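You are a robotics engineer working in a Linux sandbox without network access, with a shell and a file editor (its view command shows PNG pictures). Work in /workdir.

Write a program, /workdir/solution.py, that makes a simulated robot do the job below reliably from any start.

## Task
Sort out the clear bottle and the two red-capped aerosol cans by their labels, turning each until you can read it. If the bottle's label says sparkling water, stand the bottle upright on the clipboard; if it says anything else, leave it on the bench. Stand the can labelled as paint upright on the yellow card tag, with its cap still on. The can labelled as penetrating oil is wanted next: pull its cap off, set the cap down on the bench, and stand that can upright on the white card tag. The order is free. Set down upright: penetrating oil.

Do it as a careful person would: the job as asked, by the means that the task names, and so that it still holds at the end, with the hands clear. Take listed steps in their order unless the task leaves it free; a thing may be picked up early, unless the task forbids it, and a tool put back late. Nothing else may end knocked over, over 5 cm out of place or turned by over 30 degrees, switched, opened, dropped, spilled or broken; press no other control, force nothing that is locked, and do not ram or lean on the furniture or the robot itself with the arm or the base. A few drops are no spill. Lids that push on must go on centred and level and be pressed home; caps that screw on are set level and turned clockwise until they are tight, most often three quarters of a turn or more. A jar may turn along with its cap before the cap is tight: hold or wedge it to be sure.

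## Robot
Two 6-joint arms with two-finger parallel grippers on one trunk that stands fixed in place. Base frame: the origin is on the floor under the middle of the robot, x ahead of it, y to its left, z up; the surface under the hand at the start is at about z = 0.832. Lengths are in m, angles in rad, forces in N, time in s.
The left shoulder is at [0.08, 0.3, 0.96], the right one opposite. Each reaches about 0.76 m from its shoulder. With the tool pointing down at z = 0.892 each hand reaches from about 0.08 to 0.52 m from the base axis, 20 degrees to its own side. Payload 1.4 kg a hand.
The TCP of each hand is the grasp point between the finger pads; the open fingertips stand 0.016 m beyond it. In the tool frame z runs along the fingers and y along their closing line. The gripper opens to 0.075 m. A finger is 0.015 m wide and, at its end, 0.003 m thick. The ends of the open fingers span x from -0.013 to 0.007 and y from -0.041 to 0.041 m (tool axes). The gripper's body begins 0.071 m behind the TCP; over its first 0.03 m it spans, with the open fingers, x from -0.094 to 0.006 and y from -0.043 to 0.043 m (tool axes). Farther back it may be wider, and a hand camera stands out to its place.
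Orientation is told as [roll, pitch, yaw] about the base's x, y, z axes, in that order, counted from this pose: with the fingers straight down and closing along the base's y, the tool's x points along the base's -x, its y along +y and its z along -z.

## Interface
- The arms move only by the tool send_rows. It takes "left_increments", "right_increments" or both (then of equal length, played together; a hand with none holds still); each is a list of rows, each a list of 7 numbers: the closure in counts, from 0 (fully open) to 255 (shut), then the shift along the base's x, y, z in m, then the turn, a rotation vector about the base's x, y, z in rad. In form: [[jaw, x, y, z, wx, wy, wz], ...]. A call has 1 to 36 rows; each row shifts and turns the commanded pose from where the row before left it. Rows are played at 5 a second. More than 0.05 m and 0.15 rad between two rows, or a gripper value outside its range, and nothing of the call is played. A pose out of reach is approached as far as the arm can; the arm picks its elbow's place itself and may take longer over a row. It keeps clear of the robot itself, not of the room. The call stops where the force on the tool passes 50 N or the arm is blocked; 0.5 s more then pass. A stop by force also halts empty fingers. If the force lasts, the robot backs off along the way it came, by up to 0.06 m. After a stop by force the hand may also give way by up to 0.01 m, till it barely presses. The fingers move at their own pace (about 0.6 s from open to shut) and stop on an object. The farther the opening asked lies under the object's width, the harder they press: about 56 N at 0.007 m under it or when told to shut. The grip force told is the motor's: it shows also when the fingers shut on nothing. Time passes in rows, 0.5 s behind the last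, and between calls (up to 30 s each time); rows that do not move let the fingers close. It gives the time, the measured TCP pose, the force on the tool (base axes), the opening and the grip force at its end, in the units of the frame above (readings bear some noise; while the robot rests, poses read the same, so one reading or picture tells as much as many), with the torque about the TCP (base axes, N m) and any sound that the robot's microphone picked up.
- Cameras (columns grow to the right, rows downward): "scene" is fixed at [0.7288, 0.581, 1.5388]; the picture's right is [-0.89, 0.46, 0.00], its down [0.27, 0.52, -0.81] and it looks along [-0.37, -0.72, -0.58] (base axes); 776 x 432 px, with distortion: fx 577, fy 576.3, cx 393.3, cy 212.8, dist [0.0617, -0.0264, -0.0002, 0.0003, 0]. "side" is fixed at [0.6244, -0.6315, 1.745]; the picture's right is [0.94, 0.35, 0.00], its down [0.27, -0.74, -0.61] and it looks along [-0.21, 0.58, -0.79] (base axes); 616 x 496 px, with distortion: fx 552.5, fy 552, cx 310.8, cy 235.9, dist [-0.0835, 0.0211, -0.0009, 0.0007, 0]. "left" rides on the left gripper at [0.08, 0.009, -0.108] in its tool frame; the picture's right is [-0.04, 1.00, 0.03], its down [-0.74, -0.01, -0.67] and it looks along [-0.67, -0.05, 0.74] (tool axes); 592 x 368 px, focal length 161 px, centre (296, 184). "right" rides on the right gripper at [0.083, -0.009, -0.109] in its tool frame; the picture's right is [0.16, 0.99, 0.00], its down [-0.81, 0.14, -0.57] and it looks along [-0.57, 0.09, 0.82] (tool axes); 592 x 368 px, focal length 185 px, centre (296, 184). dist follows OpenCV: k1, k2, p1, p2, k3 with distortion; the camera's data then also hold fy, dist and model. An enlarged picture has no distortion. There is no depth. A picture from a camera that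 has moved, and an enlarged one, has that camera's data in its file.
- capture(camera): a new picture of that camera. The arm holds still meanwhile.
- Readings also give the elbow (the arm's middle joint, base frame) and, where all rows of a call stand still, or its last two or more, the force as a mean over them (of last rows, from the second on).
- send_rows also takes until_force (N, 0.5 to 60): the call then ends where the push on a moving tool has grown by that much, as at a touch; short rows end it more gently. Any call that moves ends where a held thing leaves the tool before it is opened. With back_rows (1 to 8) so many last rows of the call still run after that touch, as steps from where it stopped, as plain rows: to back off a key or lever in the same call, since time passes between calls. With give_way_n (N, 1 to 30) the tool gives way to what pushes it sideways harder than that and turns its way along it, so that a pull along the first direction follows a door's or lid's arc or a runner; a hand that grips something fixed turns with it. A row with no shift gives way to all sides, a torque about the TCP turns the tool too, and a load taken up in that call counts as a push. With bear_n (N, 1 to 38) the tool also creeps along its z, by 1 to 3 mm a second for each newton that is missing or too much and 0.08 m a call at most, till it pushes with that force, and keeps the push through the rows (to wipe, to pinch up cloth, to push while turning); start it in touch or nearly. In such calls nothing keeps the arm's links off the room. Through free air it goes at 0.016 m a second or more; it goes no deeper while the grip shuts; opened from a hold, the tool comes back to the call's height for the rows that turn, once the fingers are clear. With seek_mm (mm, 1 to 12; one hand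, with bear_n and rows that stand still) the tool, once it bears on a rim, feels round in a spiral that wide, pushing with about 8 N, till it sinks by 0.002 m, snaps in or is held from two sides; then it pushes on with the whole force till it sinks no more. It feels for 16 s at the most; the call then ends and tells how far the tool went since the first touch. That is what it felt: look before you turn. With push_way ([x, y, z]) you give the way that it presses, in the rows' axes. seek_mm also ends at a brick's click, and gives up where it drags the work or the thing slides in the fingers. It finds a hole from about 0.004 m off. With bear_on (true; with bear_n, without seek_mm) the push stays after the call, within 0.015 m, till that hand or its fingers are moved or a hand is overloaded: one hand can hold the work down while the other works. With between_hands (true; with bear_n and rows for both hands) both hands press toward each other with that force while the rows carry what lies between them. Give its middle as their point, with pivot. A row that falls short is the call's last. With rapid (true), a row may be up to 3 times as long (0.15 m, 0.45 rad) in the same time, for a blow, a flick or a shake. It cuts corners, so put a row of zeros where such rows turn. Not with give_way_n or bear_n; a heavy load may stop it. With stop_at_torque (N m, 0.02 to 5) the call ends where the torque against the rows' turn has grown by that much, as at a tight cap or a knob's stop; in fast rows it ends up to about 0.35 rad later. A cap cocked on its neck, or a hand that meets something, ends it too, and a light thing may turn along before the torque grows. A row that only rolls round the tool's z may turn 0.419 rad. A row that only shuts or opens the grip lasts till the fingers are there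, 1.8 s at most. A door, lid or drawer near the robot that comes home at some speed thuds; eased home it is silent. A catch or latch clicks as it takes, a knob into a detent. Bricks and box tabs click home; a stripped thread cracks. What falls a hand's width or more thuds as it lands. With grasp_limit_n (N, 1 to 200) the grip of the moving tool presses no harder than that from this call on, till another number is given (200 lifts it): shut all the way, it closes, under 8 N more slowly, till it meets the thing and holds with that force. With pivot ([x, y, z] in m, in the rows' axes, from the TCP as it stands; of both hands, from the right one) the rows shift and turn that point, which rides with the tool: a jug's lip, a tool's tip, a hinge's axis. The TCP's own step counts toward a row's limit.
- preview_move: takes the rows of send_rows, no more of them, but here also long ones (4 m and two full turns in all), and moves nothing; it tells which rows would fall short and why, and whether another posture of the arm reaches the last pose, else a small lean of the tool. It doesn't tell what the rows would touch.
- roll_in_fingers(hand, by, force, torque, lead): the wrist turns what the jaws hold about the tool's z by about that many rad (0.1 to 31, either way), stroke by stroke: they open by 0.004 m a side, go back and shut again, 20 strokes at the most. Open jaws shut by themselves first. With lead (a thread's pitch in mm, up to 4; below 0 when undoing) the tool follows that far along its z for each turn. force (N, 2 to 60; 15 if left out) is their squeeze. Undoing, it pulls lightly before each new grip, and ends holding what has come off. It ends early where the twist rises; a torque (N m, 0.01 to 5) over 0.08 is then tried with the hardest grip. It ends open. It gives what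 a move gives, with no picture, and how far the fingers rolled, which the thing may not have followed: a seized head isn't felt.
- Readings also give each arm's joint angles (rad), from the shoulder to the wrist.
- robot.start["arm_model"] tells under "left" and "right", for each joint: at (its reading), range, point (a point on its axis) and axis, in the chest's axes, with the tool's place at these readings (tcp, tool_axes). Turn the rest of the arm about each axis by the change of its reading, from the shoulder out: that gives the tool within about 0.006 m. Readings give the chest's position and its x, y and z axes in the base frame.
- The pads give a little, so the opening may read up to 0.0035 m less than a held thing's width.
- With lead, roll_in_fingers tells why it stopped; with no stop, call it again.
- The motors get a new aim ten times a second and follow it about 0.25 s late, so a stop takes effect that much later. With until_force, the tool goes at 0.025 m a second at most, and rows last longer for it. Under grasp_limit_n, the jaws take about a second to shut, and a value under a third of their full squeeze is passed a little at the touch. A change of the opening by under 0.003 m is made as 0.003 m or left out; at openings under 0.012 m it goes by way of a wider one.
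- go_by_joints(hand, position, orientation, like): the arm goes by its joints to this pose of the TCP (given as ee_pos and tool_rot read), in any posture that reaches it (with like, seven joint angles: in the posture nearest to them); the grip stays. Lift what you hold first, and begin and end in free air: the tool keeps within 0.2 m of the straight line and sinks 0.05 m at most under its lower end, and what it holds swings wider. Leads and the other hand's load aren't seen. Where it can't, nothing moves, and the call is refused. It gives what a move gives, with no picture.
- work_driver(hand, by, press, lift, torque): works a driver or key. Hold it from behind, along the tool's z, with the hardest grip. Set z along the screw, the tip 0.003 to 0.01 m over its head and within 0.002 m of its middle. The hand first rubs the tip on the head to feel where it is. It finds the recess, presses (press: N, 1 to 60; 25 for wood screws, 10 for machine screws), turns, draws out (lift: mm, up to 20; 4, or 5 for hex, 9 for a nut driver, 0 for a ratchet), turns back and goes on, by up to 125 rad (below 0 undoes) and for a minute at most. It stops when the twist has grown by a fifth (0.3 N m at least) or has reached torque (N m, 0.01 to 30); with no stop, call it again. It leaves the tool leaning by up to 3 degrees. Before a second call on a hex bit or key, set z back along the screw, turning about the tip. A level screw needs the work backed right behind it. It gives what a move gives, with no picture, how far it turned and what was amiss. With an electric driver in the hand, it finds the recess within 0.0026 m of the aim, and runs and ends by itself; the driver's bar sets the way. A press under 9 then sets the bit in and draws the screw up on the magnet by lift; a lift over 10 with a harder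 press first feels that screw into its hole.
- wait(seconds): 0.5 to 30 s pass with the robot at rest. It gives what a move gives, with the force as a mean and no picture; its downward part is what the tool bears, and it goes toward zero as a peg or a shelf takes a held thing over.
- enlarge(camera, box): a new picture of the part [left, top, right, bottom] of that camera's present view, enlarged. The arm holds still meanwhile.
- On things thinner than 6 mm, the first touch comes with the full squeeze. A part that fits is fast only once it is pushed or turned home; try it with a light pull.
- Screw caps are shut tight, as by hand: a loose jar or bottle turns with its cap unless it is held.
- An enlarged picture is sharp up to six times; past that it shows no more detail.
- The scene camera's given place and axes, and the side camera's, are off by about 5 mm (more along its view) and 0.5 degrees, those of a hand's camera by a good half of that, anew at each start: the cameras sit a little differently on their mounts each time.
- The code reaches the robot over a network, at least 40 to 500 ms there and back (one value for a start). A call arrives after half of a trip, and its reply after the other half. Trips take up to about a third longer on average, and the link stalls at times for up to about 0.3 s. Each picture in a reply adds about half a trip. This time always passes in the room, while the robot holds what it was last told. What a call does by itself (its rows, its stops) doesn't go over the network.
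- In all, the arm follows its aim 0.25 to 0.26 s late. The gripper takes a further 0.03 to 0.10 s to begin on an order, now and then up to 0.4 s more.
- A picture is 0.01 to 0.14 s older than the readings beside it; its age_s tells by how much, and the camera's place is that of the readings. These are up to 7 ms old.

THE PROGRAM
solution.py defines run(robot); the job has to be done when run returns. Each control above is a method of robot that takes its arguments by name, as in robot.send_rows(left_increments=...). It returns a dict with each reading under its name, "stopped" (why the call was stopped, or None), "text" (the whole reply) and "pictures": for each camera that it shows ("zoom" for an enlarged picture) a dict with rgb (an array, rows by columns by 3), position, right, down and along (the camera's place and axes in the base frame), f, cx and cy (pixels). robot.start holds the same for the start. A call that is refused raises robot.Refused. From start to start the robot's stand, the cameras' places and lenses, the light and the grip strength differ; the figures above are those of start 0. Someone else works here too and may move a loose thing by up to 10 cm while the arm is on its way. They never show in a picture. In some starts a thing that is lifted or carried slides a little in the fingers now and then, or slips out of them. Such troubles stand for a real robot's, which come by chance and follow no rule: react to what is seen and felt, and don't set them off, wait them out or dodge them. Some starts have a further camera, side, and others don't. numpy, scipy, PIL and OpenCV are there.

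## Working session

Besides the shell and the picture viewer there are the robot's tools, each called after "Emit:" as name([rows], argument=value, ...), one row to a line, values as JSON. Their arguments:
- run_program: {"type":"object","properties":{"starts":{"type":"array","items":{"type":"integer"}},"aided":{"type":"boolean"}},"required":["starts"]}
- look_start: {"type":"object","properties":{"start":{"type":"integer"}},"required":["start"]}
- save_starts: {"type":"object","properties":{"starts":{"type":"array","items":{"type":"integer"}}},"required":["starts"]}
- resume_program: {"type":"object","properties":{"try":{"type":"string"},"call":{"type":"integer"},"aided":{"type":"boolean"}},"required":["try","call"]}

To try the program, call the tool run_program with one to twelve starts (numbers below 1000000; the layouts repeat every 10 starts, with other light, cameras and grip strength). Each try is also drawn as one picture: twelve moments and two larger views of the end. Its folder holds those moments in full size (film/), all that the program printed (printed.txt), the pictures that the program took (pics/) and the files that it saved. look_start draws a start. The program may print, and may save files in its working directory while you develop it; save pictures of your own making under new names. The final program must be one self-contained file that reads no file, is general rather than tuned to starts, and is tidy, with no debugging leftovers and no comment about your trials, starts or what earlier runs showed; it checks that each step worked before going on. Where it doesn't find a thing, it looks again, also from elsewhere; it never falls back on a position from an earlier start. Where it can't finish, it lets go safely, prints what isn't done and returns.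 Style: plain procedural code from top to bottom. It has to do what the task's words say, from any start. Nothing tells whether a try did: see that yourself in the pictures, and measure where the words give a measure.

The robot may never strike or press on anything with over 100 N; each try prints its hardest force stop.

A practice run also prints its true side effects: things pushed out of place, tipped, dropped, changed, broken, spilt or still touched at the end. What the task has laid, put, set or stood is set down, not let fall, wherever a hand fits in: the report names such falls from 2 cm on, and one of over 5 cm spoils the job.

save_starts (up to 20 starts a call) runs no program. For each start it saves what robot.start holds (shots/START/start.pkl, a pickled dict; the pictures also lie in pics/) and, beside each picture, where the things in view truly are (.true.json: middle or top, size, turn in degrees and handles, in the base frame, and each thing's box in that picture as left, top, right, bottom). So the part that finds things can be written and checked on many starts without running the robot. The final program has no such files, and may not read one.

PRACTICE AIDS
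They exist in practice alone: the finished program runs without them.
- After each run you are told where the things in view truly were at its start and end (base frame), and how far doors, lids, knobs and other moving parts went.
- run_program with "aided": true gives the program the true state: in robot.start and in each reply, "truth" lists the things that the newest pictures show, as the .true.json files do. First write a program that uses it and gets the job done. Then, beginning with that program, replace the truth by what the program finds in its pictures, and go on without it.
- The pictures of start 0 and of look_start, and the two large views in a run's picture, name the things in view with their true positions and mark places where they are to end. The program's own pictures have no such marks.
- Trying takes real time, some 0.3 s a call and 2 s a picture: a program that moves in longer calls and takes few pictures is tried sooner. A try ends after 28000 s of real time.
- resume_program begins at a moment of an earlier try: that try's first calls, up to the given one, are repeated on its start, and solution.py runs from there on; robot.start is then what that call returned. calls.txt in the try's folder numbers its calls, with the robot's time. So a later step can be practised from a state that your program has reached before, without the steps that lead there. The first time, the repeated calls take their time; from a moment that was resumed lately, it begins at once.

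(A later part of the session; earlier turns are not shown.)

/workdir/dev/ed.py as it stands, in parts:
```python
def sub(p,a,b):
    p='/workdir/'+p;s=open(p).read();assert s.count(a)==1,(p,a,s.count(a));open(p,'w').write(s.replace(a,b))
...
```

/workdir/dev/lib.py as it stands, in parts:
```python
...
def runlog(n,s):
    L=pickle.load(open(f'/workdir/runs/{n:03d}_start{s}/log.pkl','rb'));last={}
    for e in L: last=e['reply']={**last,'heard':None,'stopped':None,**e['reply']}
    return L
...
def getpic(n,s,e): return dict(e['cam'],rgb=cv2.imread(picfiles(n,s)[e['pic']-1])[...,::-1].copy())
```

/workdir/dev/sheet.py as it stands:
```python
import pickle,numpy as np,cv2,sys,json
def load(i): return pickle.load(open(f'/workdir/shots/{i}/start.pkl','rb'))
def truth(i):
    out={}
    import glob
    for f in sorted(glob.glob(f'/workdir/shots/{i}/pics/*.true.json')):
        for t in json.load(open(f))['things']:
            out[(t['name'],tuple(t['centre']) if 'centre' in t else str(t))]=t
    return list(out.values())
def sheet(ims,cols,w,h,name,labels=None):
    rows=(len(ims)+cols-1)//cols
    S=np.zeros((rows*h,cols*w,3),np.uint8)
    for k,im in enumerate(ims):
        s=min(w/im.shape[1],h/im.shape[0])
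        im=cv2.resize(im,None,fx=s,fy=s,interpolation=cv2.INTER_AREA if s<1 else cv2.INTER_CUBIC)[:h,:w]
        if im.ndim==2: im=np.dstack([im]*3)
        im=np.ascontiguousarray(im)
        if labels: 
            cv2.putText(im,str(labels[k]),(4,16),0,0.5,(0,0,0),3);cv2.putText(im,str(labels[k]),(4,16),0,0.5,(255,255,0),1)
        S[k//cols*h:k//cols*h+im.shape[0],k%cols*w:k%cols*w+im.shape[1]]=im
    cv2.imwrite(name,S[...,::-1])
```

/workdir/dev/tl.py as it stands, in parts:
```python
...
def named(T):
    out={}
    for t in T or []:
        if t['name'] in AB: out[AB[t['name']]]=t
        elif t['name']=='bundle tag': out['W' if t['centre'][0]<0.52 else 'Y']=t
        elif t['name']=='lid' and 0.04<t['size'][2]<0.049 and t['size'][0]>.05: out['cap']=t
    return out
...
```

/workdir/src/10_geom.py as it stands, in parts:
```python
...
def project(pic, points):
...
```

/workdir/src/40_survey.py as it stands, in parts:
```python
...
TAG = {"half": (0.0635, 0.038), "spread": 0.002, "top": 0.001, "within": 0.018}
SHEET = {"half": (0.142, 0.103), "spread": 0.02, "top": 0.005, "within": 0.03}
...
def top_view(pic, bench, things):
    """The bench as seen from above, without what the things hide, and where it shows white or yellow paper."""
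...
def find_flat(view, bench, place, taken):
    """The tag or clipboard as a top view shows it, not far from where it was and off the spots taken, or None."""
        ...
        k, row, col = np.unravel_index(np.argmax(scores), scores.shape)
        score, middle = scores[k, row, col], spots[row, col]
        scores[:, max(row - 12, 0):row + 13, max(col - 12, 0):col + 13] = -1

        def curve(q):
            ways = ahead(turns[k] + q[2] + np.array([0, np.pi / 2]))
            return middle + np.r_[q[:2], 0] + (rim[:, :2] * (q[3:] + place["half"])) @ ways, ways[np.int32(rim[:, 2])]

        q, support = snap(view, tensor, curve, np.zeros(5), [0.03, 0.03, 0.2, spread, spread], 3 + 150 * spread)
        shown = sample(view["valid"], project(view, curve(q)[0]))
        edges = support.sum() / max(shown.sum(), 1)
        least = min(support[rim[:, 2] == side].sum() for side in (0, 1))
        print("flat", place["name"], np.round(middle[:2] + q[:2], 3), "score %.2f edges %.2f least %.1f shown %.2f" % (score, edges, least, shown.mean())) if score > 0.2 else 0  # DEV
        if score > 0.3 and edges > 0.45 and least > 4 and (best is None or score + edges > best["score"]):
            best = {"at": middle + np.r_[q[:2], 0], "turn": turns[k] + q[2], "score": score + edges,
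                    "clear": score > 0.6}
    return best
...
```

```bash
cd /workdir/dev && python3 hs.py 010 50 53 56 52 55 57; cd ../runs; grep -E '^(carry|uncap|Trouble|vantage|Only)|SHORT' 010_start5*/trace.txt | cut -c1-170; cat 010_start*/printed.txt | head -30
```

```text
== 50
#57 l 22 P z117 g63 : 21 41 32 26 25 22 hov-1,8 : z117 err6,2
#108 r 40 B z110 g56 : 18 29 23 24 28 29 31 34 32 21 29 28 34 34 24 hov2,0;-1,-1 : z99 err6,-3
#182 l 2 O z104 g64 : 23 27 27 27 hov-4,0 : z99 err-2,-1
#247 uncap right 18 [ 95. -85.] 7 [ 0.5194  0.1792  0.8564 -0.8727  0.8   ]
== 53
#50 r 6 B z110 g57 : 25 29 30 25 24 26 18 hov-4,5;-3,9 : z114 err1,5
#107 r 3 P z118 g64 : 10 31 25 42 28 hov-4,2;-5,5 : z120 err1,0
#157 l 4 O z106 g64 : 24 24 25 27 21 22 hov0,5;1,9 : z93 err-2,-3
#220 uncap right 20 [ 95. -80.] 6 [ 0.5145  0.2537  0.8566 -0.6981  0.8   ]
== 56
#52 l 35 P z107 g64 : 25 27 17 hov-16,18 : z109 err-129,133
#124 l 3 P z118 g64 : 23 34 27 25 25 hov6,11 : z105 err3,-10
#179 r 3 O z104 g64 : 25 35 21 24 25 hov-1,2;1,-1 : z109 err-2,1
#233 l 62 B z111 g56 : 28 25 32 26 27 26 28 24 27 29 28 26 3 23 15 16 hov1,8;6,2 : z105 err-69,206
#305 r 4 B z113 g57 : 24 29 27 26 27 29 hov-2,1;-2,-1 : z101 err7,4
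#362 uncap right 20 [100. -75.] 7 [ 0.4851  0.2936  0.8577 -0.5236  0.8   ]
== 52
#41 r 4 B z110 g58 : 22 38 28 27 27 23 31 hov-2,-1;-4,-1 : z110 err2,2
#94 r 3 P z118 g63 : 12 30 27 28 48 27/s2 hov-3,-1;-3,0 : z118 err4,3
#149 l 5 O z104 g64 : 27 33 26 25 26 24 hov4,7;5,3 : z100 err-3,-2
#211 uncap right 22 [100. -70.] 7 [ 0.5052  0.342   0.8568 -0.3491  0.8   ]
== 55
#59 l 4 B z110 g56 : 23 25 36 26 25 21 25 hov2,1;-1,9 : z99 err8,-7
#116 l 3 P z117 g64 : 23 36 24 26 28 hov2,1;0,4 : z107 err3,-4
#170 l 5 O z104 g64 : 27 31 24 29 24 21 hov4,1;5,5 : z100 err-1,-4
#228 uncap right 18 [105. -75.] 7 [ 0.468   0.3007  0.8562 -0.5236  0.8   ]
== 57
#43 r 8 B z111 g57 : 28 34 25 27 29 27 28 26 hov-3,-3;-5,-2 : z108 err28,0
#102 l 3 P z118 g64 : 21 39 27 28 26 hov-1,3;2,-5 : z109 err0,-5
#154 l 4 O z104 g64 : 26 29 20 33 31 28 hov3,5;2,4 : z100 err-3,1
#211 uncap right 17 [ 95. -85.] 6 [ 0.5204  0.2505  0.8563 -0.6981  0.8   ]
010_start50/trace.txt:vantage 93.90405357288064
010_start50/trace.txt:vantage -89.06579544682981
010_start50/trace.txt:vantage -134.38862809715073
010_start50/trace.txt:carry one can left 22 [[524.0, 64.0, 10.0], [600.0, -20.0, -30.0], [617.0, -112.0, -60.0]]
010_start50/trace.txt:  #102 t170 l d0,0,210 p584,-50,291.1 r-61,21.4,0.5 L0.0 F4,-2,2 g74.8 travel<park   SHORT
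010_start50/trace.txt:carry the bottle right 40 [[520.0, 179.0, 20.0], [340.0, -100.0, 30.0], [492.0, -343.0, 10.0]]
010_start50/trace.txt:carry the other can left 2 [[453.0, -90.0, -70.0], [400.0, -20.0, -70.0], [402.0, 39.0, -70.0]]
010_start50/trace.txt:uncap right 18 [ 95. -85.] 7 [ 0.5194  0.1792  0.8564 -0.8727  0.8   ]
010_start52/trace.txt:carry the bottle right 4 [[477.0, -16.0, 40.0], [560.0, -140.0, 40.0], [536.0, -253.0, 40.0]]
010_start52/trace.txt:carry one can right 3 [[549.0, 200.0, 40.0], [580.0, 100.0, 40.0], [654.0, 17.0, 40.0]]
010_start52/trace.txt:  #138 t239 r d0,0,0 p657,20,118.7 r40,16.2,-0.0 L0.3 F0,1,-0 g75.0 set_jaws<let_go   SHORT
010_start52/trace.txt:carry the other can left 5 [[505.0, 342.0, -10.0], [480.0, 240.0, -20.0], [417.0, 138.0, -50.0]]
010_start52/trace.txt:uncap right 22 [100. -70.] 7 [ 0.5052  0.342   0.8568 -0.3491  0.8   ]
010_start53/trace.txt:carry the bottle right 6 [[484.0, -80.0, 40.0], [560.0, -200.0, 50.0], [556.0, -298.0, 40.0]]
010_start53/trace.txt:  #99 t112 r d0,0,0 p558,-296,114.2 r40,14.7,-0.2 L0.3 F0,1,0 g74.9 set_jaws<let_go   SHORT
010_start53/trace.txt:carry one can right 3 [[573.0, 114.0, 20.0], [600.0, 40.0, 20.0], [670.0, -35.0, 20.0]]
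010_start53/trace.txt:  #149 t165 r d0,0,0 p674,-33,120.7 r20,15.7,-0.2 L0.3 F-1,-0,0 g74.9 set_jaws<let_go   SHORT
010_start53/trace.txt:carry the other can left 4 [[514.0, 254.0, -30.0], [500.0, 160.0, -30.0], [435.0, 87.0, -50.0]]
010_start53/trace.txt:uncap right 20 [ 95. -80.] 6 [ 0.5145  0.2537  0.8566 -0.6981  0.8   ]
010_start55/trace.txt:vantage 120.25429188340512
010_start55/trace.txt:carry the bottle left 4 [[448.0, -46.0, -50.0], [460.0, -160.0, -60.0], [492.0, -250.0, -60.0]]
010_start55/trace.txt:carry one can left 3 [[499.0, 147.0, 0.0], [540.0, 60.0, 0.0], [606.0, 8.0, 0.0]]
010_start55/trace.txt:carry the other can left 5 [[468.0, 301.0, -30.0], [420.0, 200.0, -40.0], [368.0, 126.0, -60.0]]
010_start55/trace.txt:uncap right 18 [105. -75.] 7 [ 0.468   0.3007  0.8562 -0.5236  0.8   ]
010_start56/trace.txt:vantage -114.11053972428486
010_start56/trace.txt:vantage 125.1750188000779
010_start56/trace.txt:vantage -144.11171469059227
010_start56/trace.txt:vantage 154.44480726644753
010_start56/trace.txt:carry one can left 35 [[514.0, 151.0, -10.0], [514.0, 151.0, 10.0], [514.0, 151.0, 30.0]]
010_start56/trace.txt:carry one can left 3 [[526.0, 150.0, 0.0], [600.0, 60.0, -40.0], [653.0, 14.0, -40.0]]
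010_start56/trace.txt:carry the other can right 3 [[481.0, -39.0, 40.0], [440.0, 40.0, 40.0], [409.0, 121.0, 40.0]]
010_start56/trace.txt:  #221 t337 r d0,0,0 p412,127,109.4 r40,15.2,0.3 L0.3 F1,-1,0 g75.0 set_jaws<let_go   SHORT
010_start56/trace.txt:carry the bottle left 62 [[485.0, 294.0, -20.0], [540.0, 0.0, -80.0], [481.0, -39.0, -10.0]]
010_start56/trace.txt:carry the bottle right 4 [[480.0, -38.0, 0.0], [480.0, -140.0, 0.0], [554.0, -248.0, -30.0]]
010_start56/trace.txt:uncap right 20 [100. -75.] 7 [ 0.4851  0.2936  0.8577 -0.5236  0.8   ]
010_start57/trace.txt:carry the bottle right 8 [[459.0, -75.0, 40.0], [540.0, -220.0, 40.0], [510.0, -332.0, 40.0]]
010_start57/trace.txt:carry one can left 3 [[510.0, 69.0, -30.0], [560.0, -20.0, -30.0], [615.0, -75.0, -30.0]]
010_start57/trace.txt:carry the other can left 4 [[520.0, 251.0, -30.0], [460.0, 160.0, -60.0], [390.0, 67.0, -60.0]]
010_start57/trace.txt:uncap right 17 [ 95. -85.] 6 [ 0.5204  0.2505  0.8563 -0.6981  0.8   ]
```

View /workdir/runs/010_start57/film.png

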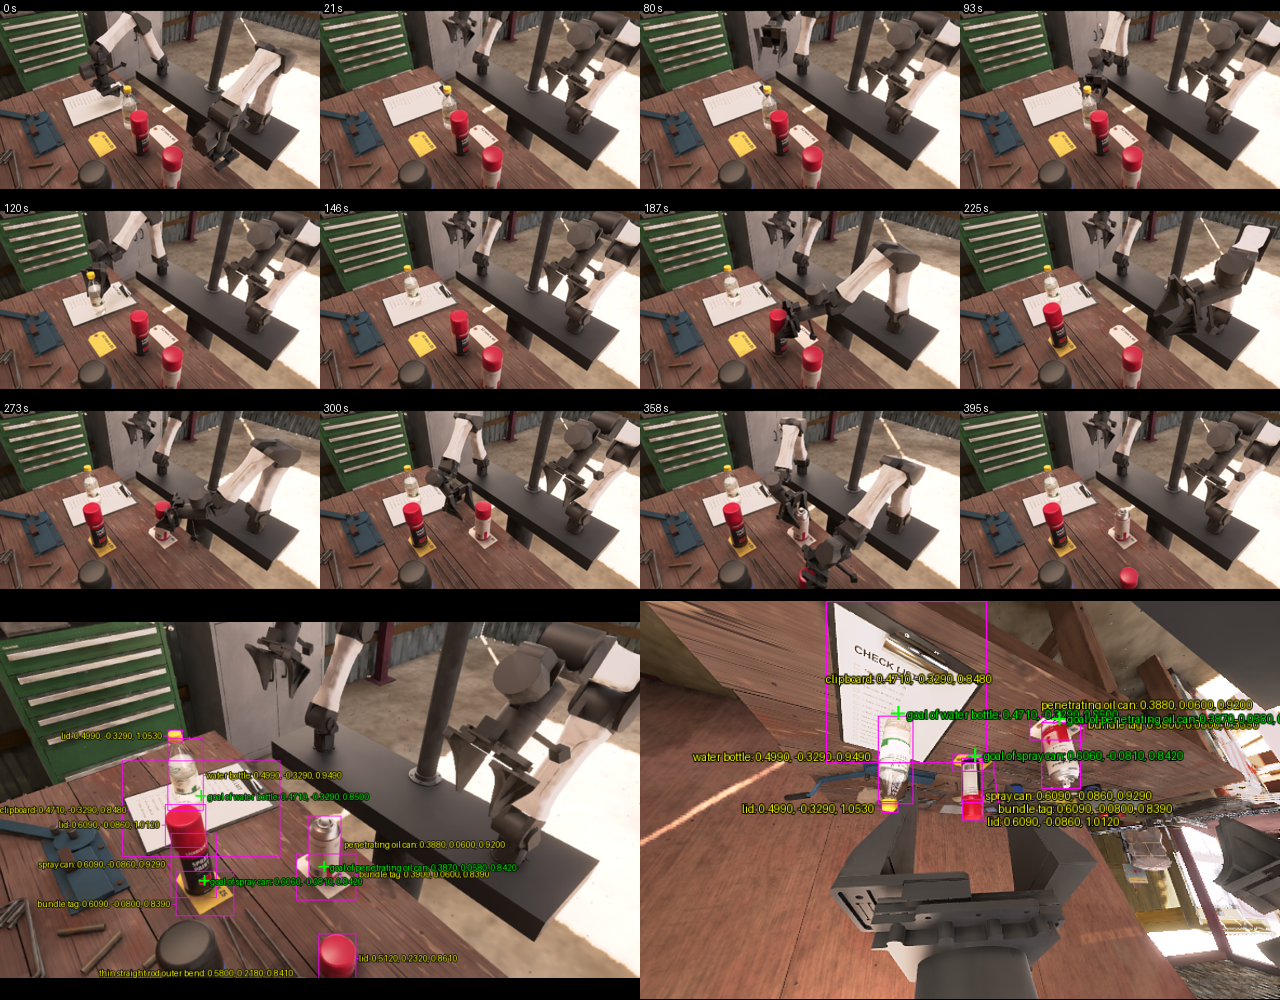

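```bash
cd /workdir/runs; grep -E '^(flat clip|survey)' 010_start57/trace.txt | cut -c1-260 | head -14; echo; grep -E '^(words|vantage|carry)' 010_start56/trace.txt | head -40; python3 - <<'E'
import pickle
for r,n in(('010_start53',99),('010_start50',102)):
    L=pickle.load(open(r+'/log.pkl','rb'))
    print(L[n-1]['reply']['text'][:600]);print('--')
E
```

```text
flat clipboard [ 0.507 -0.336] score 1.05 edges 0.80 least 57.2 shown 0.87
flat clipboard [ 0.52  -0.338] score 0.77 edges 0.61 least 22.6 shown 0.87
flat clipboard [ 0.44  -0.324] score 0.51 edges 0.59 least 9.6 shown 0.71
flat clipboard [ 0.469 -0.325] score 0.92 edges 0.80 least 51.2 shown 0.87
flat clipboard [ 0.411 -0.316] score 0.61 edges 0.56 least 45.8 shown 1.00
flat clipboard [ 0.496 -0.33 ] score 0.60 edges 0.74 least 38.3 shown 0.86
flat clipboard [ 0.484 -0.328] score 0.89 edges 0.49 least 15.9 shown 0.75
flat clipboard [ 0.44  -0.322] score 0.67 edges 0.33 least 24.1 shown 0.91
flat clipboard [ 0.501 -0.362] score 0.50 edges 0.25 least 22.8 shown 0.76
flat clipboard [ 0.54  -0.331] score 0.76 edges 0.51 least 28.8 shown 1.00
flat clipboard [ 0.48 -0.32] score 0.72 edges 0.62 least 36.6 shown 1.00
flat clipboard [ 0.596 -0.342] score 0.64 edges 0.42 least 48.3 shown 1.00
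survey {'clipboard': [0.507, -0.336], 'flask': [0.746, 0.207], 'one can': [0.507, 0.066], 'the bottle': [0.456, -0.079], 'the other can': [0.517, 0.247], 'white tag': [0.387, 0.063], 'yellow tag': [0.612, -0.079]} {'scene': [0.0, 0.0, 0.0], 'right': [-33.0, -1
flat clipboard [ 0.51  -0.332] score 1.06 edges 0.80 least 56.7 shown 0.87

words one can scene paint [0.73]
words one can scene penetrating oil [0.67, 0.81]
words one can side paint [0.53]
words one can side penetrating oil [0.63, 0.82]
words one can left paint [0.72]
words one can left penetrating oil [0.59, 0.79]
words one can right paint [0.57]
words one can right penetrating oil [0.62, 0.65]
vantage -114.11053972428486
words one can right paint [0.56]
words one can right penetrating oil [0.58, 0.66]
vantage 125.1750188000779
words one can left paint [0.71]
words one can left penetrating oil [0.66, 0.8]
vantage -144.11171469059227
words one can right paint [0.56]
words one can right penetrating oil [0.59, 0.68]
vantage 154.44480726644753
words one can left paint [0.72]
words one can left penetrating oil [0.59, 0.78]
carry one can left 35 [[514.0, 151.0, -10.0], [514.0, 151.0, 10.0], [514.0, 151.0, 30.0]]
words one can scene paint [0.74]
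words one can scene penetrating oil [0.63, 0.82]
words one can side paint [0.52]
words one can side penetrating oil [0.61, 0.63]
words one can left paint [0.88]
words one can left penetrating oil [0.69, 0.81]
words the other can scene paint [0.55]
words the other can scene penetrating oil [0.56, 0.64]
words the other can side paint [0.6]
words the other can side penetrating oil [0.59, 0.64]
words the other can left paint [0.49]
words the other can left penetrating oil [0.5, 0.61]
words the other can right paint [0.67]
words the other can right penetrating oil [0.85, 0.88]
words the bottle scene sparkling water [0.63, 0.65]
words the bottle side sparkling water [0.64, 0.86]
words the bottle left sparkling water [0.61, 0.63]
words the bottle right sparkling water [0.78, 0.84]
carry one can left 3 [[526.0, 150.0, 0.0], [600.0, 60.0, -40.0], [653.0, 14.0, -40.0]]
clock: 112.1
left_ee_pos: [0.2428, 0.2702, 1.1227]
left_tool_rot: [-0.007, -0.679, -0.244]
left_contact_force: [-0.5, -0.6, -1.1]
left_mean force: [0.28, -0.71, -1.13]
left_ft_torque: [-0.02, -0.03, 0.03]
left_finger_gap: 0.0749
left_gripper_force: 0.1
left_joint angles: [0.101, -0.59, 0.0, 1.723, 1.335, 1.475, -0.112]
left_elbow: [-0.066, 0.3131, 1.1792]
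right_ee_pos: [0.563, -0.3025, 0.9466]
right_tool_rot: [0.014, -1.389, 0.691]
right_contact_force: [0.4, 0.6, 0.4]
right_mean force: [0.47, -0.07, -0.04]
right_ft_torque: [-0.02, -0.01, 0.01]
right_finger_gap: 0.0749
right_gripper_force: 0.1

--
clock: 170.4
left_ee_pos: [0.5841, -0.0497, 1.1225]
left_tool_rot: [0.026, -1.197, -1.082]
left_contact_force: [3.8, -2.5, 1.7]
left_ft_torque: [0.04, 0.1, 0.01]
left_finger_gap: 0.0748
left_gripper_force: 0.0
left_joint angles: [0.466, 0.927, 0.0, 0.309, 0.775, 1.028, -0.25]
left_elbow: [0.2659, 0.196, 1.1191]
left hand out of reach, approached as far as the arm can: row 7 (row 7: the arm is stretched; short by 0.01 m and 0.0 rad)
right_ee_pos: [0.2447, -0.2658, 1.1215]
right_tool_rot: [-0.007, -0.68, 0.274]
right_contact_force: [-0.5, 0.9, -2.0]
right_ft_torque: [0.0, -0.06, 0.03]
right_fing
--
```

```bash
cd /workdir/dev; cat lib.py tl.py hs.py ed.py; python3 tl.py 010 56 233 296 | cut -c1-200
```

```text
import glob,pickle,sys
from sheet import *
for f in sorted(glob.glob('/workdir/src/*.py')): exec(compile(open(f).read(),f,'exec'))
np.set_printoptions(precision=1,suppress=True,linewidth=200)
def runlog(n,s):
    L=pickle.load(open(f'/workdir/runs/{n:03d}_start{s}/log.pkl','rb'));last={}
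    for e in L: last=e['reply']={**last,'heard':None,'stopped':None,**e['reply']}
    return L
def foot(s,name):
    t=[t for t in truth(s%10)+truth(s%10+10) if t['name']==name][0];return np.r_[t['centre'][:2],t['foot_top_z'][0]]
SH={'penetrating oil can':SHORT_CAN,'spray can':TALL_CAN,'water bottle':BOTTLE}
def tpose(r,h): return np.array(r[h+'_ee_pos']),Rotation.from_euler('xyz',r[h+'_tool_rot']).as_matrix()@FINGERS_DOWN
def drawfit(pic,shape,f,px=0.0006,hw=0.06):
    v=facing(pic,f['foot']+f['axis']*shape['height']/2,hw,0.14,px);im=np.clip(v['rgb'],0,255).astype(np.uint8).copy()
    R=turned(np.cross(UP,f['axis']));P,_=outline(shape,(pic['position']-f['foot'])@R)
    for u in project(v,f['foot']+P@R.T): cv2.circle(im,tuple(np.int32(u*16)),14,(0,255,0),-1,cv2.LINE_AA,4)
    return im
def joints(hand,pos,rot):
    along = rot[..., 2]
    wrist = pos - TCP_OFFSET * rot[..., 0] - HAND_LENGTH * along
    az=bearing(wrist - mount(hand));out = ahead(az)
    across = np.cross(UP, out)
    sideways = np.sum(along * across, -1)
    link = unit(along - sideways[..., None] * across)
    knuckle = wrist - WRIST_LINK * link
    shoulder = mount(hand) + SHOULDER_OUT * out
    far, high = np.sum((knuckle - shoulder) * out, -1), knuckle[..., 2] - SHOULDER_Z
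    span = np.hypot(far, high)
    bend = np.arccos(np.clip((span ** 2 - UPPER_ARM ** 2 - FOREARM ** 2) / (2 * UPPER_ARM * FOREARM), -1, 1))
    lean = np.arctan2(far, high) - np.arctan2(FOREARM * np.sin(bend), UPPER_ARM + FOREARM * np.cos(bend))
    nod = wrap(np.arctan2(np.sum(link * out, -1), link[..., 2]) - lean - bend - KINK)
    crown = np.cross(link, across)
    roll = np.arctan2(np.sum(crown * rot[..., 1], -1),-np.sum(crown * rot[..., 0], -1))
    return np.array([az,lean,bend+KINK,nod,np.arcsin(sideways),roll])
import functools,os
@functools.lru_cache(None)
def picfiles(n,s): return sorted([f for f in glob.glob(f'/workdir/runs/{n:03d}_start{s}/pics/*.png') if not os.path.basename(f).startswith('000_')],key=lambda f:int(os.path.basename(f).split('_')[0]))
def getpic(n,s,e): return dict(e['cam'],rgb=cv2.imread(picfiles(n,s)[e['pic']-1])[...,::-1].copy())
# tl.py run start [from to]: truth timeline / detailed moves
from lib import *
n,s=int(sys.argv[1]),int(sys.argv[2]);L=runlog(n,s)
AB={'spray can':'P','penetrating oil can':'O','water bottle':'B','clipboard':'C'}
def named(T):
    out={}
    for t in T or []:
        if t['name'] in AB: out[AB[t['name']]]=t
        elif t['name']=='bundle tag': out['W' if t['centre'][0]<0.52 else 'Y']=t
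        elif t['name']=='lid' and 0.04<t['size'][2]<0.049 and t['size'][0]>.05: out['cap']=t
    return out
def fmt(t,b): return '%d,%d,%d t%d y%d'%(t['centre'][0]*1e3,t['centre'][1]*1e3,round((t['foot_top_z'][0]-b)*1e3),t['tilt'],t['yaw'])
if __name__=='__main__':
  b=[named(e['reply'].get('truth'))['P']['foot_top_z'][0] for e in L if 'P' in named(e['reply'].get('truth'))][:1];b=b[0] if b else 0
  if len(sys.argv)>3:
    last={}
    for e in L:
        if int(sys.argv[3])<=e['n']<=int(sys.argv[4]) and e['name']=='send_rows':
            r=e['reply'];cell=dict(e['cell'],reply=r);N=named(r.get('truth'))
            for h in SIDE:
                if h+'_increments' in e['args']:
                    p=pose_of(cell,h);rows=np.array(e['args'][h+'_increments'])
                    tr=[(k,fmt(t,b)) for k,t in N.items() if dist(t['centre'],p)<.1];tr=[k+' '+v for k,v in tr if last.get(k)!=v and not last.update({k:v})]
                    print(e['n'],h[0],[x for x in e['stack'] if x not in('play','move')][0][:7],'d%d,%d,%d'%tuple(np.rint(rows[:,1:4].sum(0)*1e3)),'p%.0f,%.0f,%.0f'%tuple((p[:3]-cell['bench']*UP)*1e3),'r%.0f,%.0f'%tuple(np.degrees(p[3:])),'L%.1f'%cell['load'][h],'F%d,%d,%d'%tuple(np.rint(r[h+'_contact_force'])),'g%.0f'%(r[h+'_finger_gap']*1e3),'|',*tr,r.get('heard') or '',(r['stopped'] or '')[25:60])
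  else:
    last={};print('bench err %.0f'%((L[5]['cell']['bench']-b)*1e3))
    for e in L:
        if any(v is not None for v in e['cell']['floor'].values()): continue
        for k,t in named(e['reply'].get('truth')).items():
            if k in last and (dist(t['centre'],last[k]['centre'])>.004 or abs(t['tilt']-last[k]['tilt'])>2): print(e['n'],'t%d'%e['reply'].get('clock',0),k,fmt(last[k],b),'->',fmt(t,b),'<'.join([x for x in e['stack'] if x not in('play','move')][:3]));last[k]=t
            last.setdefault(k,t)
# hs.py run starts...: one line per carry
import sys;A=sys.argv[1:];sys.argv=[0,A[0],A[1]]
from tl import *
import re
for s in A[1:]:
    L=runlog(n,int(s));E={e['n']:e for e in L};print('==',s)
    b=[named(e['reply'].get('truth'))['P']['foot_top_z'][0] for e in L if 'P' in named(e['reply'].get('truth'))][:1];b=b[0] if b else 0
    out=None;cur=None
    for line in open(f'/workdir/runs/{n:03d}_start{s}/trace.txt'):
        m=re.match(r'  #(\d+)',line)
        if m: cur=E[int(m[1])]
        def near():
            p=pose_of(dict(cur['cell'],reply=cur['reply']),h);N=[(dist(t['centre'],p),k,t) for k,t in named(cur['reply'].get('truth')).items() if k in 'POB']
            return p,(min(N)[1:] if N else ('?',None))
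        if line.startswith('carry'):
            if out: print(*out)
            h='left' if ' left ' in line else 'right';out=['#%d'%cur['n'],h[0],re.search(r'(left|right) (\d+)',line)[2]]
        elif line.startswith('uncap'):
            if out: print(*out)
            if out: print('#%d'%cur['n'],line.strip()[:70])
            out=None
        elif out is None: continue
        elif line.startswith('slide'):
            p,(k,t)=near();w=line.split();out.append(('%d'%round((t['foot_top_z'][0]-b)*1e3) if t else '')+('/s%d'%float(w[1]) if abs(float(w[1]))>1 else '')+('/c%s'%w[3] if float(w[3])<.6 else '')+('/t%d'%t['tilt'] if t and t['tilt']>3 else ''))
        elif line.startswith('hover'): out.append('hov'+';'.join('%d,%d'%tuple(v[:2]) for v in eval(line[6:])))
        elif line.startswith('Trouble'): out.append(line.strip()[8:50])
        elif m and 'set_jaws<grasp' in line: p,(k,t)=near();out+=[k,'z%d'%((p[2]-cur['cell']['bench'])*1e3),'g%d'%(cur['reply'][h+'_finger_gap']*1e3),':']
        elif m and 'set_jaws<let_go' in line:
            p,(k,t)=near();G=named(L[4]['reply'].get('truth'))
            for e in L[:cur['n']]: G.update(named(e['reply'].get('truth')))
            out+=[': z%d'%((p[2]-cur['cell']['bench'])*1e3)]+(['err%d,%d'%tuple(1e3*np.subtract(t['centre'],G[dict(P='Y',O='W',B='C')[k]]['centre'])[:2])] if t else [])
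    if out: print(*out)
def sub(p,a,b):
    p='/workdir/'+p;s=open(p).read();assert s.count(a)==1,(p,a,s.count(a));open(p,'w').write(s.replace(a,b))
def func(p,name,new):
    import re
    p='/workdir/'+p;s=open(p).read();a=s.index('def %s('%name);m=re.search(r'\n\n\n(?=\S)',s[a:]);b=a+m.start() if m else len(s.rstrip('\n'))
    open(p,'w').write(s[:a]+new.strip('\n')+s[b:])
234 l travel d161,53,38 p400,321,327 r-20,15 L0.0 F0,1,0 g75 | B 484,292,0 t0 y20  
239 l grasp d5,2,-207 p407,325,120 r-20,15 L0.0 F-2,-1,0 g75 |  
245 l grasp d33,-12,-2 p429,312,104 r-20,16 L0.0 F-4,0,1 g75 |  
247 l grasp d26,-11,6 p455,305,111 r-20,15 L0.0 F-3,1,0 g75 |  
249 l grasp d28,-12,-1 p489,293,111 r-20,15 L0.0 F-4,0,2 g75 |  
250 l set_jaw d0,0,0 p490,291,111 r-20,15 L0.0 F-1,1,3 g56 | B 485,293,-1 t1 y20  
252 l bear d5,0,13 p490,292,112 r-20,15 L1.6 F-4,-1,-2 g56 | B 485,293,-1 t0 y20  
253 l bear d2,0,7 p490,291,112 r-20,15 L2.4 F-2,0,-2 g56 | B 485,293,0 t0 y20  
254 l bear d2,0,7 p490,292,113 r-20,15 L3.2 F-2,1,-4 g56 |  
255 l bear d2,0,7 p490,291,113 r-20,15 L4.0 F-1,0,-4 g56 |  
256 l bear d2,0,7 p492,292,115 r-20,14 L4.8 F1,0,-4 g56 | B 487,294,2 t1 y21  
257 l bear d2,0,7 p493,292,118 r-20,14 L5.6 F2,0,-6 g56 | B 488,294,4 t1 y21  
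258 l bear d2,0,7 p494,292,121 r-20,13 L6.4 F-1,1,-7 g56 | B 489,294,6 t2 y21  
259 l lift d-4,-1,18 p492,292,143 r-20,14 L6.4 F1,0,-9 g56 | B 487,293,28 t1 y20  
261 l carry d-3,-33,-3 p488,260,140 r-24,16 L6.4 F0,0,-8 g56 | B 483,263,25 t1 y17  
263 l carry d30,-41,-5 p519,219,145 r-40,16 L6.4 F-6,0,-4 g56 | B 516,224,32 t1 y1  
265 l carry d31,-40,-11 p553,180,139 r-57,16 L6.4 F-2,0,-5 g56 | B 552,188,26 t1 y-15  
267 l carry d20,-41,4 p572,141,140 r-60,16 L6.4 F-8,0,-4 g56 | B 572,149,27 t1 y-19  
269 l carry d7,-41,4 p579,101,140 r-61,15 L6.4 F-8,2,-3 g56 | B 578,109,26 t0 y-20  
271 l carry d-20,-42,-3 p562,60,142 r-69,16 L6.4 F-6,1,-5 g56 | B 564,69,28 t0 y-28  
273 l carry d-25,-40,-6 p537,19,137 r-80,16 L6.4 F-12,4,-6 g56 | B 541,28,24 t0 y-39  
275 l carry d-13,-38,3 p527,-18,140 r-87,16 L6.4 F-11,4,-6 g56 | B 532,-9,27 t1 y-46  
277 l carry d-7,-42,2 p519,-61,143 r-90,15 L6.4 F-10,4,-5 g56 | B 524,-51,28 t0 y-49  
279 l carry d2,-40,2 p520,-100,144 r-90,15 L6.4 F1,0,-3 g56 | B 526,-90,28 t1 y-49  
281 l carry d-4,-39,3 p513,-139,144 r-86,15 L6.4 F-9,6,-5 g56 | B 519,-129,26 t1 y-45  
283 l carry d-14,-15,8 p501,-154,125 r-70,15 L6.4 F6,-3,-5 g56 | B 505,-145,3 t2 y-29  
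285 l carry d-18,34,19 p482,-121,145 r-50,15 L6.4 F8,-6,-4 g56 | B 484,-113,23 t1 y-9  
287 l carry d-1,40,-10 p479,-81,137 r-30,15 L6.4 F4,-5,-5 g56 | B 479,-75,15 t2 y11  
289 l carry d1,44,-9 p481,-38,137 r-10,16 L6.4 F3,-2,-6 g56 | B 481,-36,16 t2 y31  
293 l carry d-3,-6,-19 p481,-37,135 r-10,15 L6.4 F0,0,-2 g56 | B 478,-39,16 t1 y31  
294 l set_dow d1,-1,-19 p483,-39,118 r-9,15 L6.4 F0,-1,-2 g56 | B 479,-40,-1 t2 y31  
295 l bear d-11,9,-59 p483,-41,116 r-9,14 L0.0 F-5,6,4 g56 | B 481,-41,-1 t2 y32  
296 l bear d-2,1,-6 p484,-41,116 r-9,14 L-0.7 F-2,2,6 g56 | B 481,-42,-1 t3 y32  
```

```bash
cd /workdir/dev; cat sheet.py; cat > t10.py <<'E'
from lib import *
from tl import named
E
cat > t10.py <<'E'
from lib import *
n,s=10,57
L=runlog(n,s)
ims=[]
for e in L[:40]:
    if e['name']=='capture' and 'scan' in e['stack']:
        pic=getpic(n,s,e);c=L[42]['cell'];b=c['bench']
        v=top_view(pic,b,[t for t in c['things'] if t['at'] is not None])
        f=find_flat(v,b,dict(SHEET,name='clipboard',colour='white',at=None),[])
        im=np.clip(v['rgb'],0,255).astype(np.uint8).copy()
        for p,col in(([0.471,-0.329,b],(255,0,0)),(f['at'] if f else [0,0,0],(0,255,0))): cv2.circle(im,tuple(np.int32(project(v,p))),3,col,-1)
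        ims.append(np.vstack([im[60:300,380:620],np.dstack([np.uint8(v['white']*255)]*3)[60:300,380:620]]))
cv2.imwrite('/workdir/view/a.png',cv2.resize(np.hstack(ims[:2]),None,fx=1.6,fy=1.6)[...,::-1])
E
python3 t10.py
```

```text
import pickle,numpy as np,cv2,sys,json
def load(i): return pickle.load(open(f'/workdir/shots/{i}/start.pkl','rb'))
def truth(i):
    out={}
    import glob
    for f in sorted(glob.glob(f'/workdir/shots/{i}/pics/*.true.json')):
        for t in json.load(open(f))['things']:
            out[(t['name'],tuple(t['centre']) if 'centre' in t else str(t))]=t
    return list(out.values())
def sheet(ims,cols,w,h,name,labels=None):
    rows=(len(ims)+cols-1)//cols
    S=np.zeros((rows*h,cols*w,3),np.uint8)
    for k,im in enumerate(ims):
        s=min(w/im.shape[1],h/im.shape[0])
        im=cv2.resize(im,None,fx=s,fy=s,interpolation=cv2.INTER_AREA if s<1 else cv2.INTER_CUBIC)[:h,:w]
        if im.ndim==2: im=np.dstack([im]*3)
        im=np.ascontiguousarray(im)
        if labels: 
            cv2.putText(im,str(labels[k]),(4,16),0,0.5,(0,0,0),3);cv2.putText(im,str(labels[k]),(4,16),0,0.5,(255,255,0),1)
        S[k//cols*h:k//cols*h+im.shape[0],k%cols*w:k%cols*w+im.shape[1]]=im
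    cv2.imwrite(name,S[...,::-1])
flat clipboard [ 0.5 -0.3] score 1.05 edges 0.80 least 56.8 shown 0.86
flat clipboard [ 0.5 -0.3] score 0.77 edges 0.61 least 22.3 shown 0.87
flat clipboard [ 0.4 -0.3] score 0.52 edges 0.59 least 10.9 shown 0.71
flat clipboard [ 0.5 -0.3] score 0.93 edges 0.80 least 51.2 shown 0.87
flat clipboard [ 0.4 -0.3] score 0.61 edges 0.56 least 45.8 shown 1.00
flat clipboard [ 0.5 -0.3] score 0.60 edges 0.74 least 38.3 shown 0.86
flat clipboard [ 0.6 -0.4] score 0.31 edges 0.30 least 23.4 shown 0.87
flat clipboard [ 0.5 -0.3] score 0.72 edges 0.51 least 26.9 shown 1.00
flat clipboard [ 0.5 -0.3] score 0.70 edges 0.62 least 35.5 shown 1.00
flat clipboard [ 0.6 -0.3] score 0.66 edges 0.42 least 47.8 shown 1.00
flat clipboard [ 0.5 -0.3] score 1.06 edges 0.80 least 56.7 shown 0.87
flat clipboard [ 0.5 -0.3] score 0.80 edges 0.80 least 57.3 shown 0.87
flat clipboard [ 0.4 -0.3] score 0.50 edges 0.46 least 13.8 shown 0.83
```

View /workdir/view/a.png

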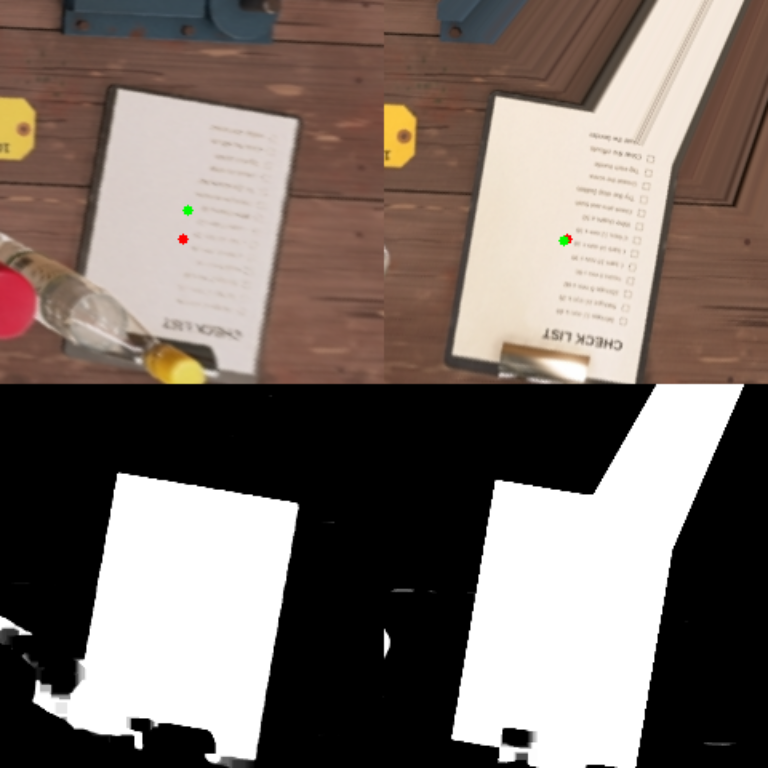

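```bash
cd /workdir/dev; python3 - <<'E'
from lib import *
for i in range(20):
    T=truth(i)
    print(i,[t['size'] for t in T if t['name']=='clipboard'][:1],[t['size'] for t in T if t['name']=='bundle tag'][:1])
E
ls; ls ../shots | wc -l; ls ../runs
```

```text
0 [[0.247, 0.346, 0.019]] [[0.127, 0.076, 0.001]]
1 [[0.224, 0.314, 0.018]] [[0.127, 0.076, 0.001]]
2 [[0.225, 0.315, 0.018]] [[0.127, 0.076, 0.001]]
3 [[0.246, 0.345, 0.019]] [[0.127, 0.076, 0.001]]
4 [[0.212, 0.297, 0.017]] [[0.127, 0.076, 0.001]]
5 [[0.213, 0.299, 0.017]] [[0.127, 0.076, 0.001]]
6 [[0.239, 0.335, 0.019]] [[0.127, 0.076, 0.001]]
7 [[0.246, 0.346, 0.019]] [[0.127, 0.076, 0.001]]
8 [[0.222, 0.311, 0.018]] [[0.127, 0.076, 0.001]]
9 [[0.218, 0.306, 0.017]] [[0.127, 0.076, 0.001]]
10 [[0.247, 0.346, 0.019]] [[0.127, 0.076, 0.001]]
11 [[0.224, 0.314, 0.018]] [[0.127, 0.076, 0.001]]
12 [[0.225, 0.315, 0.018]] [[0.127, 0.076, 0.001]]
13 [[0.246, 0.345, 0.019]] [[0.127, 0.076, 0.001]]
14 [[0.212, 0.297, 0.017]] [[0.127, 0.076, 0.001]]
15 [[0.213, 0.299, 0.017]] [[0.127, 0.076, 0.001]]
16 [[0.239, 0.335, 0.019]] [[0.127, 0.076, 0.001]]
17 [[0.246, 0.346, 0.019]] [[0.127, 0.076, 0.001]]
18 [[0.222, 0.311, 0.018]] [[0.127, 0.076, 0.001]]
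19 [[0.218, 0.306, 0.017]] [[0.127, 0.076, 0.001]]
base.py
e1.py
e2.py
e3.py
e4.py
ed.py
fits.pkl
fx.pkl
hs.py
lib.py
mk.sh
ov.py
sheet.py
t1.py
t10.py
t2.py
t3.py
t4.py
t5.py
t6.py
t7.py
t8.py
t9.py
tl.py
trace.py
20
002_start0
002_start14
002_start18
002_start4
002_start8
003_start14
004_start20
004_start21
004_start23
004_start26
004_start28
004_start29
005_start22
006_start30
006_start33
007_start41
007_start42
007_start44
007_start45
007_start46
007_start47
007_start48
007_start49
008_start51
008_start54
009_start50
009_start51
009_start53
009_start54
009_start56
010_start50
010_start52
010_start53
010_start55
010_start56
010_start57
```

```bash
cd /workdir/dev; cat > t10.py <<'E'
import sys;sys.argv=[0,'10','57']
from tl import *
import builtins,lib
lib.print=lambda *a:None
for n,s in [(8,51),(8,54),(9,50),(9,53),(9,56),(10,52),(10,55),(10,57)]+[(7,k) for k in(41,42,44,45,46,47,48,49)]:
    try:L=runlog(n,s)
    except Exception as x: print(n,s,x);continue
    G={}
    for e in L[:40]: G={**named(e['reply'].get('truth')),**G}
    out=[]
    for e in L[:30]:
        if e['name']=='capture' and 'scan' in e['stack'] and e['args']['camera'] in('scene','side'):
            pic=getpic(n,s,e);c=L[min(32,len(L)-1)]['cell'];b=c['bench']
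            v=top_view(pic,b,[t for t in c['things'] if t['at'] is not None])
            f=find_flat(v,b,dict(SHEET,name='clipboard',colour='white',at=None),[])
            y=find_flat(v,b,dict(TAG,name='yellow',colour='yellow',at=None),[])
            com=(y['at']-G['Y']['centre']) if y else 0
            out.append(e['args']['camera'][:2]+' '+(str(np.round((f['at']-G['C']['centre']-com)[:2]*1e3))+' %.2f'%f['score'] if f else 'None'))
    print(n,s,*out)
E
python3 t10.py; python3 - <<'E'
from ed import *
sub('src/40_survey.py',"(rim[:, :2] * (q[3:] + place[\"half\"]))","(rim[:, :2] * place[\"half\"] * (1 + q[3]))")
sub('src/40_survey.py',"np.zeros(5), [0.03, 0.03, 0.2, spread, spread]","np.zeros(4), [0.03, 0.03, 0.2, spread / length]")
E
echo; python3 t10.py
```

```text
8 51 sc [ 4. -2.] 1.64 si [ 2. -4.] 1.88
8 54 sc [10. -0.] 1.74 si [8. 1.] 1.99
9 50 sc [11. -3.] 1.97 si [10. -0.] 1.84
9 53 sc [6. 5.] 1.87 si [9. 0.] 1.90
9 56 sc [ 6. -2.] 1.76 si [ 5. -2.] 1.83
10 52 sc [ 9. -2.] 1.98 si [ 7. -1.] 1.99
10 55 sc [9. 1.] 1.95 si [7. 1.] 1.95
10 57 sc [33. -8.] 1.85 si [ 4. -3.] 1.73
7 41 sc [7. 1.] 1.92 si [ 4. -4.] 1.93 sc [7. 1.] 1.92 si [ 4. -4.] 1.93
7 42 sc [ 7. -4.] 2.01 si [ 5. -3.] 1.98 sc [ 7. -4.] 2.01
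7 44 sc [ 9. -1.] 1.81 si [8. 3.] 1.97 sc [ 9. -1.] 1.81
7 45 sc [-2. -5.] 1.85 si [5. 3.] 1.97 sc [-2. -5.] 1.85
7 46 sc [ 8. -0.] 2.01 si [18. -1.] 1.80 sc [ 8. -0.] 2.02 si [18. -1.] 1.80
7 47 sc [ 8. -1.] 1.85 si [19. -9.] 1.47
7 48 sc [8. 7.] 1.93 si [8. 8.] 2.02 sc [8. 7.] 1.93 si [8. 8.] 2.02
7 49 sc [ 1. -0.] 1.90 si [7. 7.] 2.02 sc [ 1. -0.] 1.90

8 51 sc [ 4. -4.] 1.52 si [ 5. -3.] 1.74
8 54 sc [10. -0.] 1.68 si [8. 1.] 1.84
9 50 sc [13. -3.] 1.85 si [11. -1.] 1.80
9 53 sc [6. 6.] 1.62 si [12.  0.] 1.84
9 56 sc [ 7. -2.] 1.51 si [ 6. -2.] 1.58
10 52 sc [10. -2.] 1.83 si [ 8. -1.] 1.81
10 55 sc [9. 1.] 1.75 si [8. 1.] 1.75
10 57 sc [11. -4.] 1.85 si [ 4. -3.] 1.49
7 41 sc [7. 1.] 1.75 si [ 5. -4.] 1.76 sc [7. 1.] 1.75 si [ 5. -4.] 1.76
7 42 sc [ 9. -4.] 1.80 si [ 6. -3.] 1.77 sc [ 9. -4.] 1.80
7 44 sc [10. -1.] 1.74 si [8. 3.] 1.81 sc [10. -1.] 1.74
7 45 sc [ 1. -2.] 1.58 si [6. 3.] 1.79 sc [-0. -2.] 1.60
7 46 sc [ 9. -0.] 1.87 si [54.  8.] 1.06 sc [ 9. -0.] 1.87 si [ 9. -4.] 1.73
7 47 sc [ 7. -1.] 1.70 si [ 9. -7.] 1.44
7 48 sc [8. 7.] 1.72 si [9. 9.] 1.90 sc [8. 7.] 1.72 si [8. 9.] 1.91
7 49 sc [5. 3.] 1.67 si [7. 7.] 1.87 sc [5. 3.] 1.67
```

```bash
cd /workdir/dev; for h in "0.145, 0.102" "0.142, 0.1065"; do sed -i "s/^SHEET = {\"half\": ([^)]*)/SHEET = {\"half\": ($h)/" ../src/40_survey.py; echo $h; python3 t10.py | cut -c1-50; done
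```

```text
0.145, 0.102
8 51 sc [ 4. -2.] 1.64 si [ 2. -3.] 1.87
8 54 sc [ 9. -0.] 1.69 si [8. 1.] 1.95
9 50 sc [10. -3.] 1.97 si [ 9. -0.] 1.84
9 53 sc [6. 5.] 1.91 si [9. 0.] 1.87
9 56 sc [ 6. -3.] 1.78 si [ 5. -2.] 1.89
10 52 sc [ 9. -2.] 1.96 si [ 7. -1.] 1.98
10 55 sc [9. 1.] 1.96 si [7. 1.] 1.93
10 57 sc [ 7. -3.] 1.89 si [ 4. -3.] 1.81
7 41 sc [7. 1.] 1.92 si [ 4. -4.] 1.92 sc [7. 1.] 
7 42 sc [ 7. -4.] 2.01 si [ 5. -3.] 1.98 sc [ 7. -
7 44 sc [ 8. -1.] 1.79 si [8. 3.] 1.94 sc [ 8. -1.
7 45 sc [-2. -7.] 1.57 si [5. 3.] 1.97 sc [-2. -8.
7 46 sc [ 8. -0.] 1.97 si [ 4. -5.] 1.86 sc [ 8. -
7 47 sc [ 9. -1.] 1.88 si [ 6. -7.] 1.57
7 48 sc [8. 7.] 1.92 si [8. 9.] 1.98 sc [8. 7.] 1.
7 49 sc [5. 2.] 1.90 si [7. 7.] 1.97 sc [5. 2.] 1.
0.142, 0.1065
8 51 sc [ 4. -8.] 1.58 si [2. 3.] 1.76
8 54 sc [11.  4.] 1.67 si [9. 3.] 1.66
9 50 sc [14.  2.] 1.87 si [13.  3.] 1.75
9 53 sc [6. 8.] 1.58 si [13. -3.] 1.72
9 56 sc [5. 3.] 1.49 si [23.  3.] 1.30
10 52 sc [16. -3.] 1.83 si [9. 3.] 1.80
10 55 sc [14.  0.] 1.66 si [ 7. -3.] 1.70
10 57 sc [17. -5.] 1.87 si [ 47. -10.] 1.25
7 41 sc [7. 1.] 1.54 si [48.  1.] 1.05 sc [7. 1.] 
7 42 sc [ 9. -8.] 1.80 si [ 6. -7.] 1.73 sc [ 9. -
7 44 sc [11.  3.] 1.75 si [9. 7.] 1.79 sc [11.  3.
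7 45 sc [ 5. -0.] 1.85 si [6. 6.] 1.70 sc [ 5. -0.
7 46 sc [8. 4.] 1.82 si [18. -2.] 1.55 sc [8. 4.] 
7 47 sc [7. 0.] 1.48 si [ 81. -20.] 1.09
7 48 sc [25. 10.] 1.26 si [ 8. 12.] 1.88 sc [25. 1
7 49 sc [3. 7.] 1.78 si [ 5. 11.] 1.84 sc [3. 7.] 
```

```bash
cd /workdir/dev; sed -i 's/^SHEET = {"half": ([^)]*)/SHEET = {"half": (0.145, 0.102)/' ../src/40_survey.py; grep -n '^SHEET\|q\[3\]\|np.zeros(4)' ../src/40_survey.py
```

```text
7:SHEET = {"half": (0.145, 0.102), "spread": 0.02, "top": 0.005, "within": 0.03}
112:            return middle + np.r_[q[:2], 0] + (rim[:, :2] * place["half"] * (1 + q[3])) @ ways, ways[np.int32(rim[:, 2])]
114:        q, support = snap(view, tensor, curve, np.zeros(4), [0.03, 0.03, 0.2, spread / length], 3 + 150 * spread)
```

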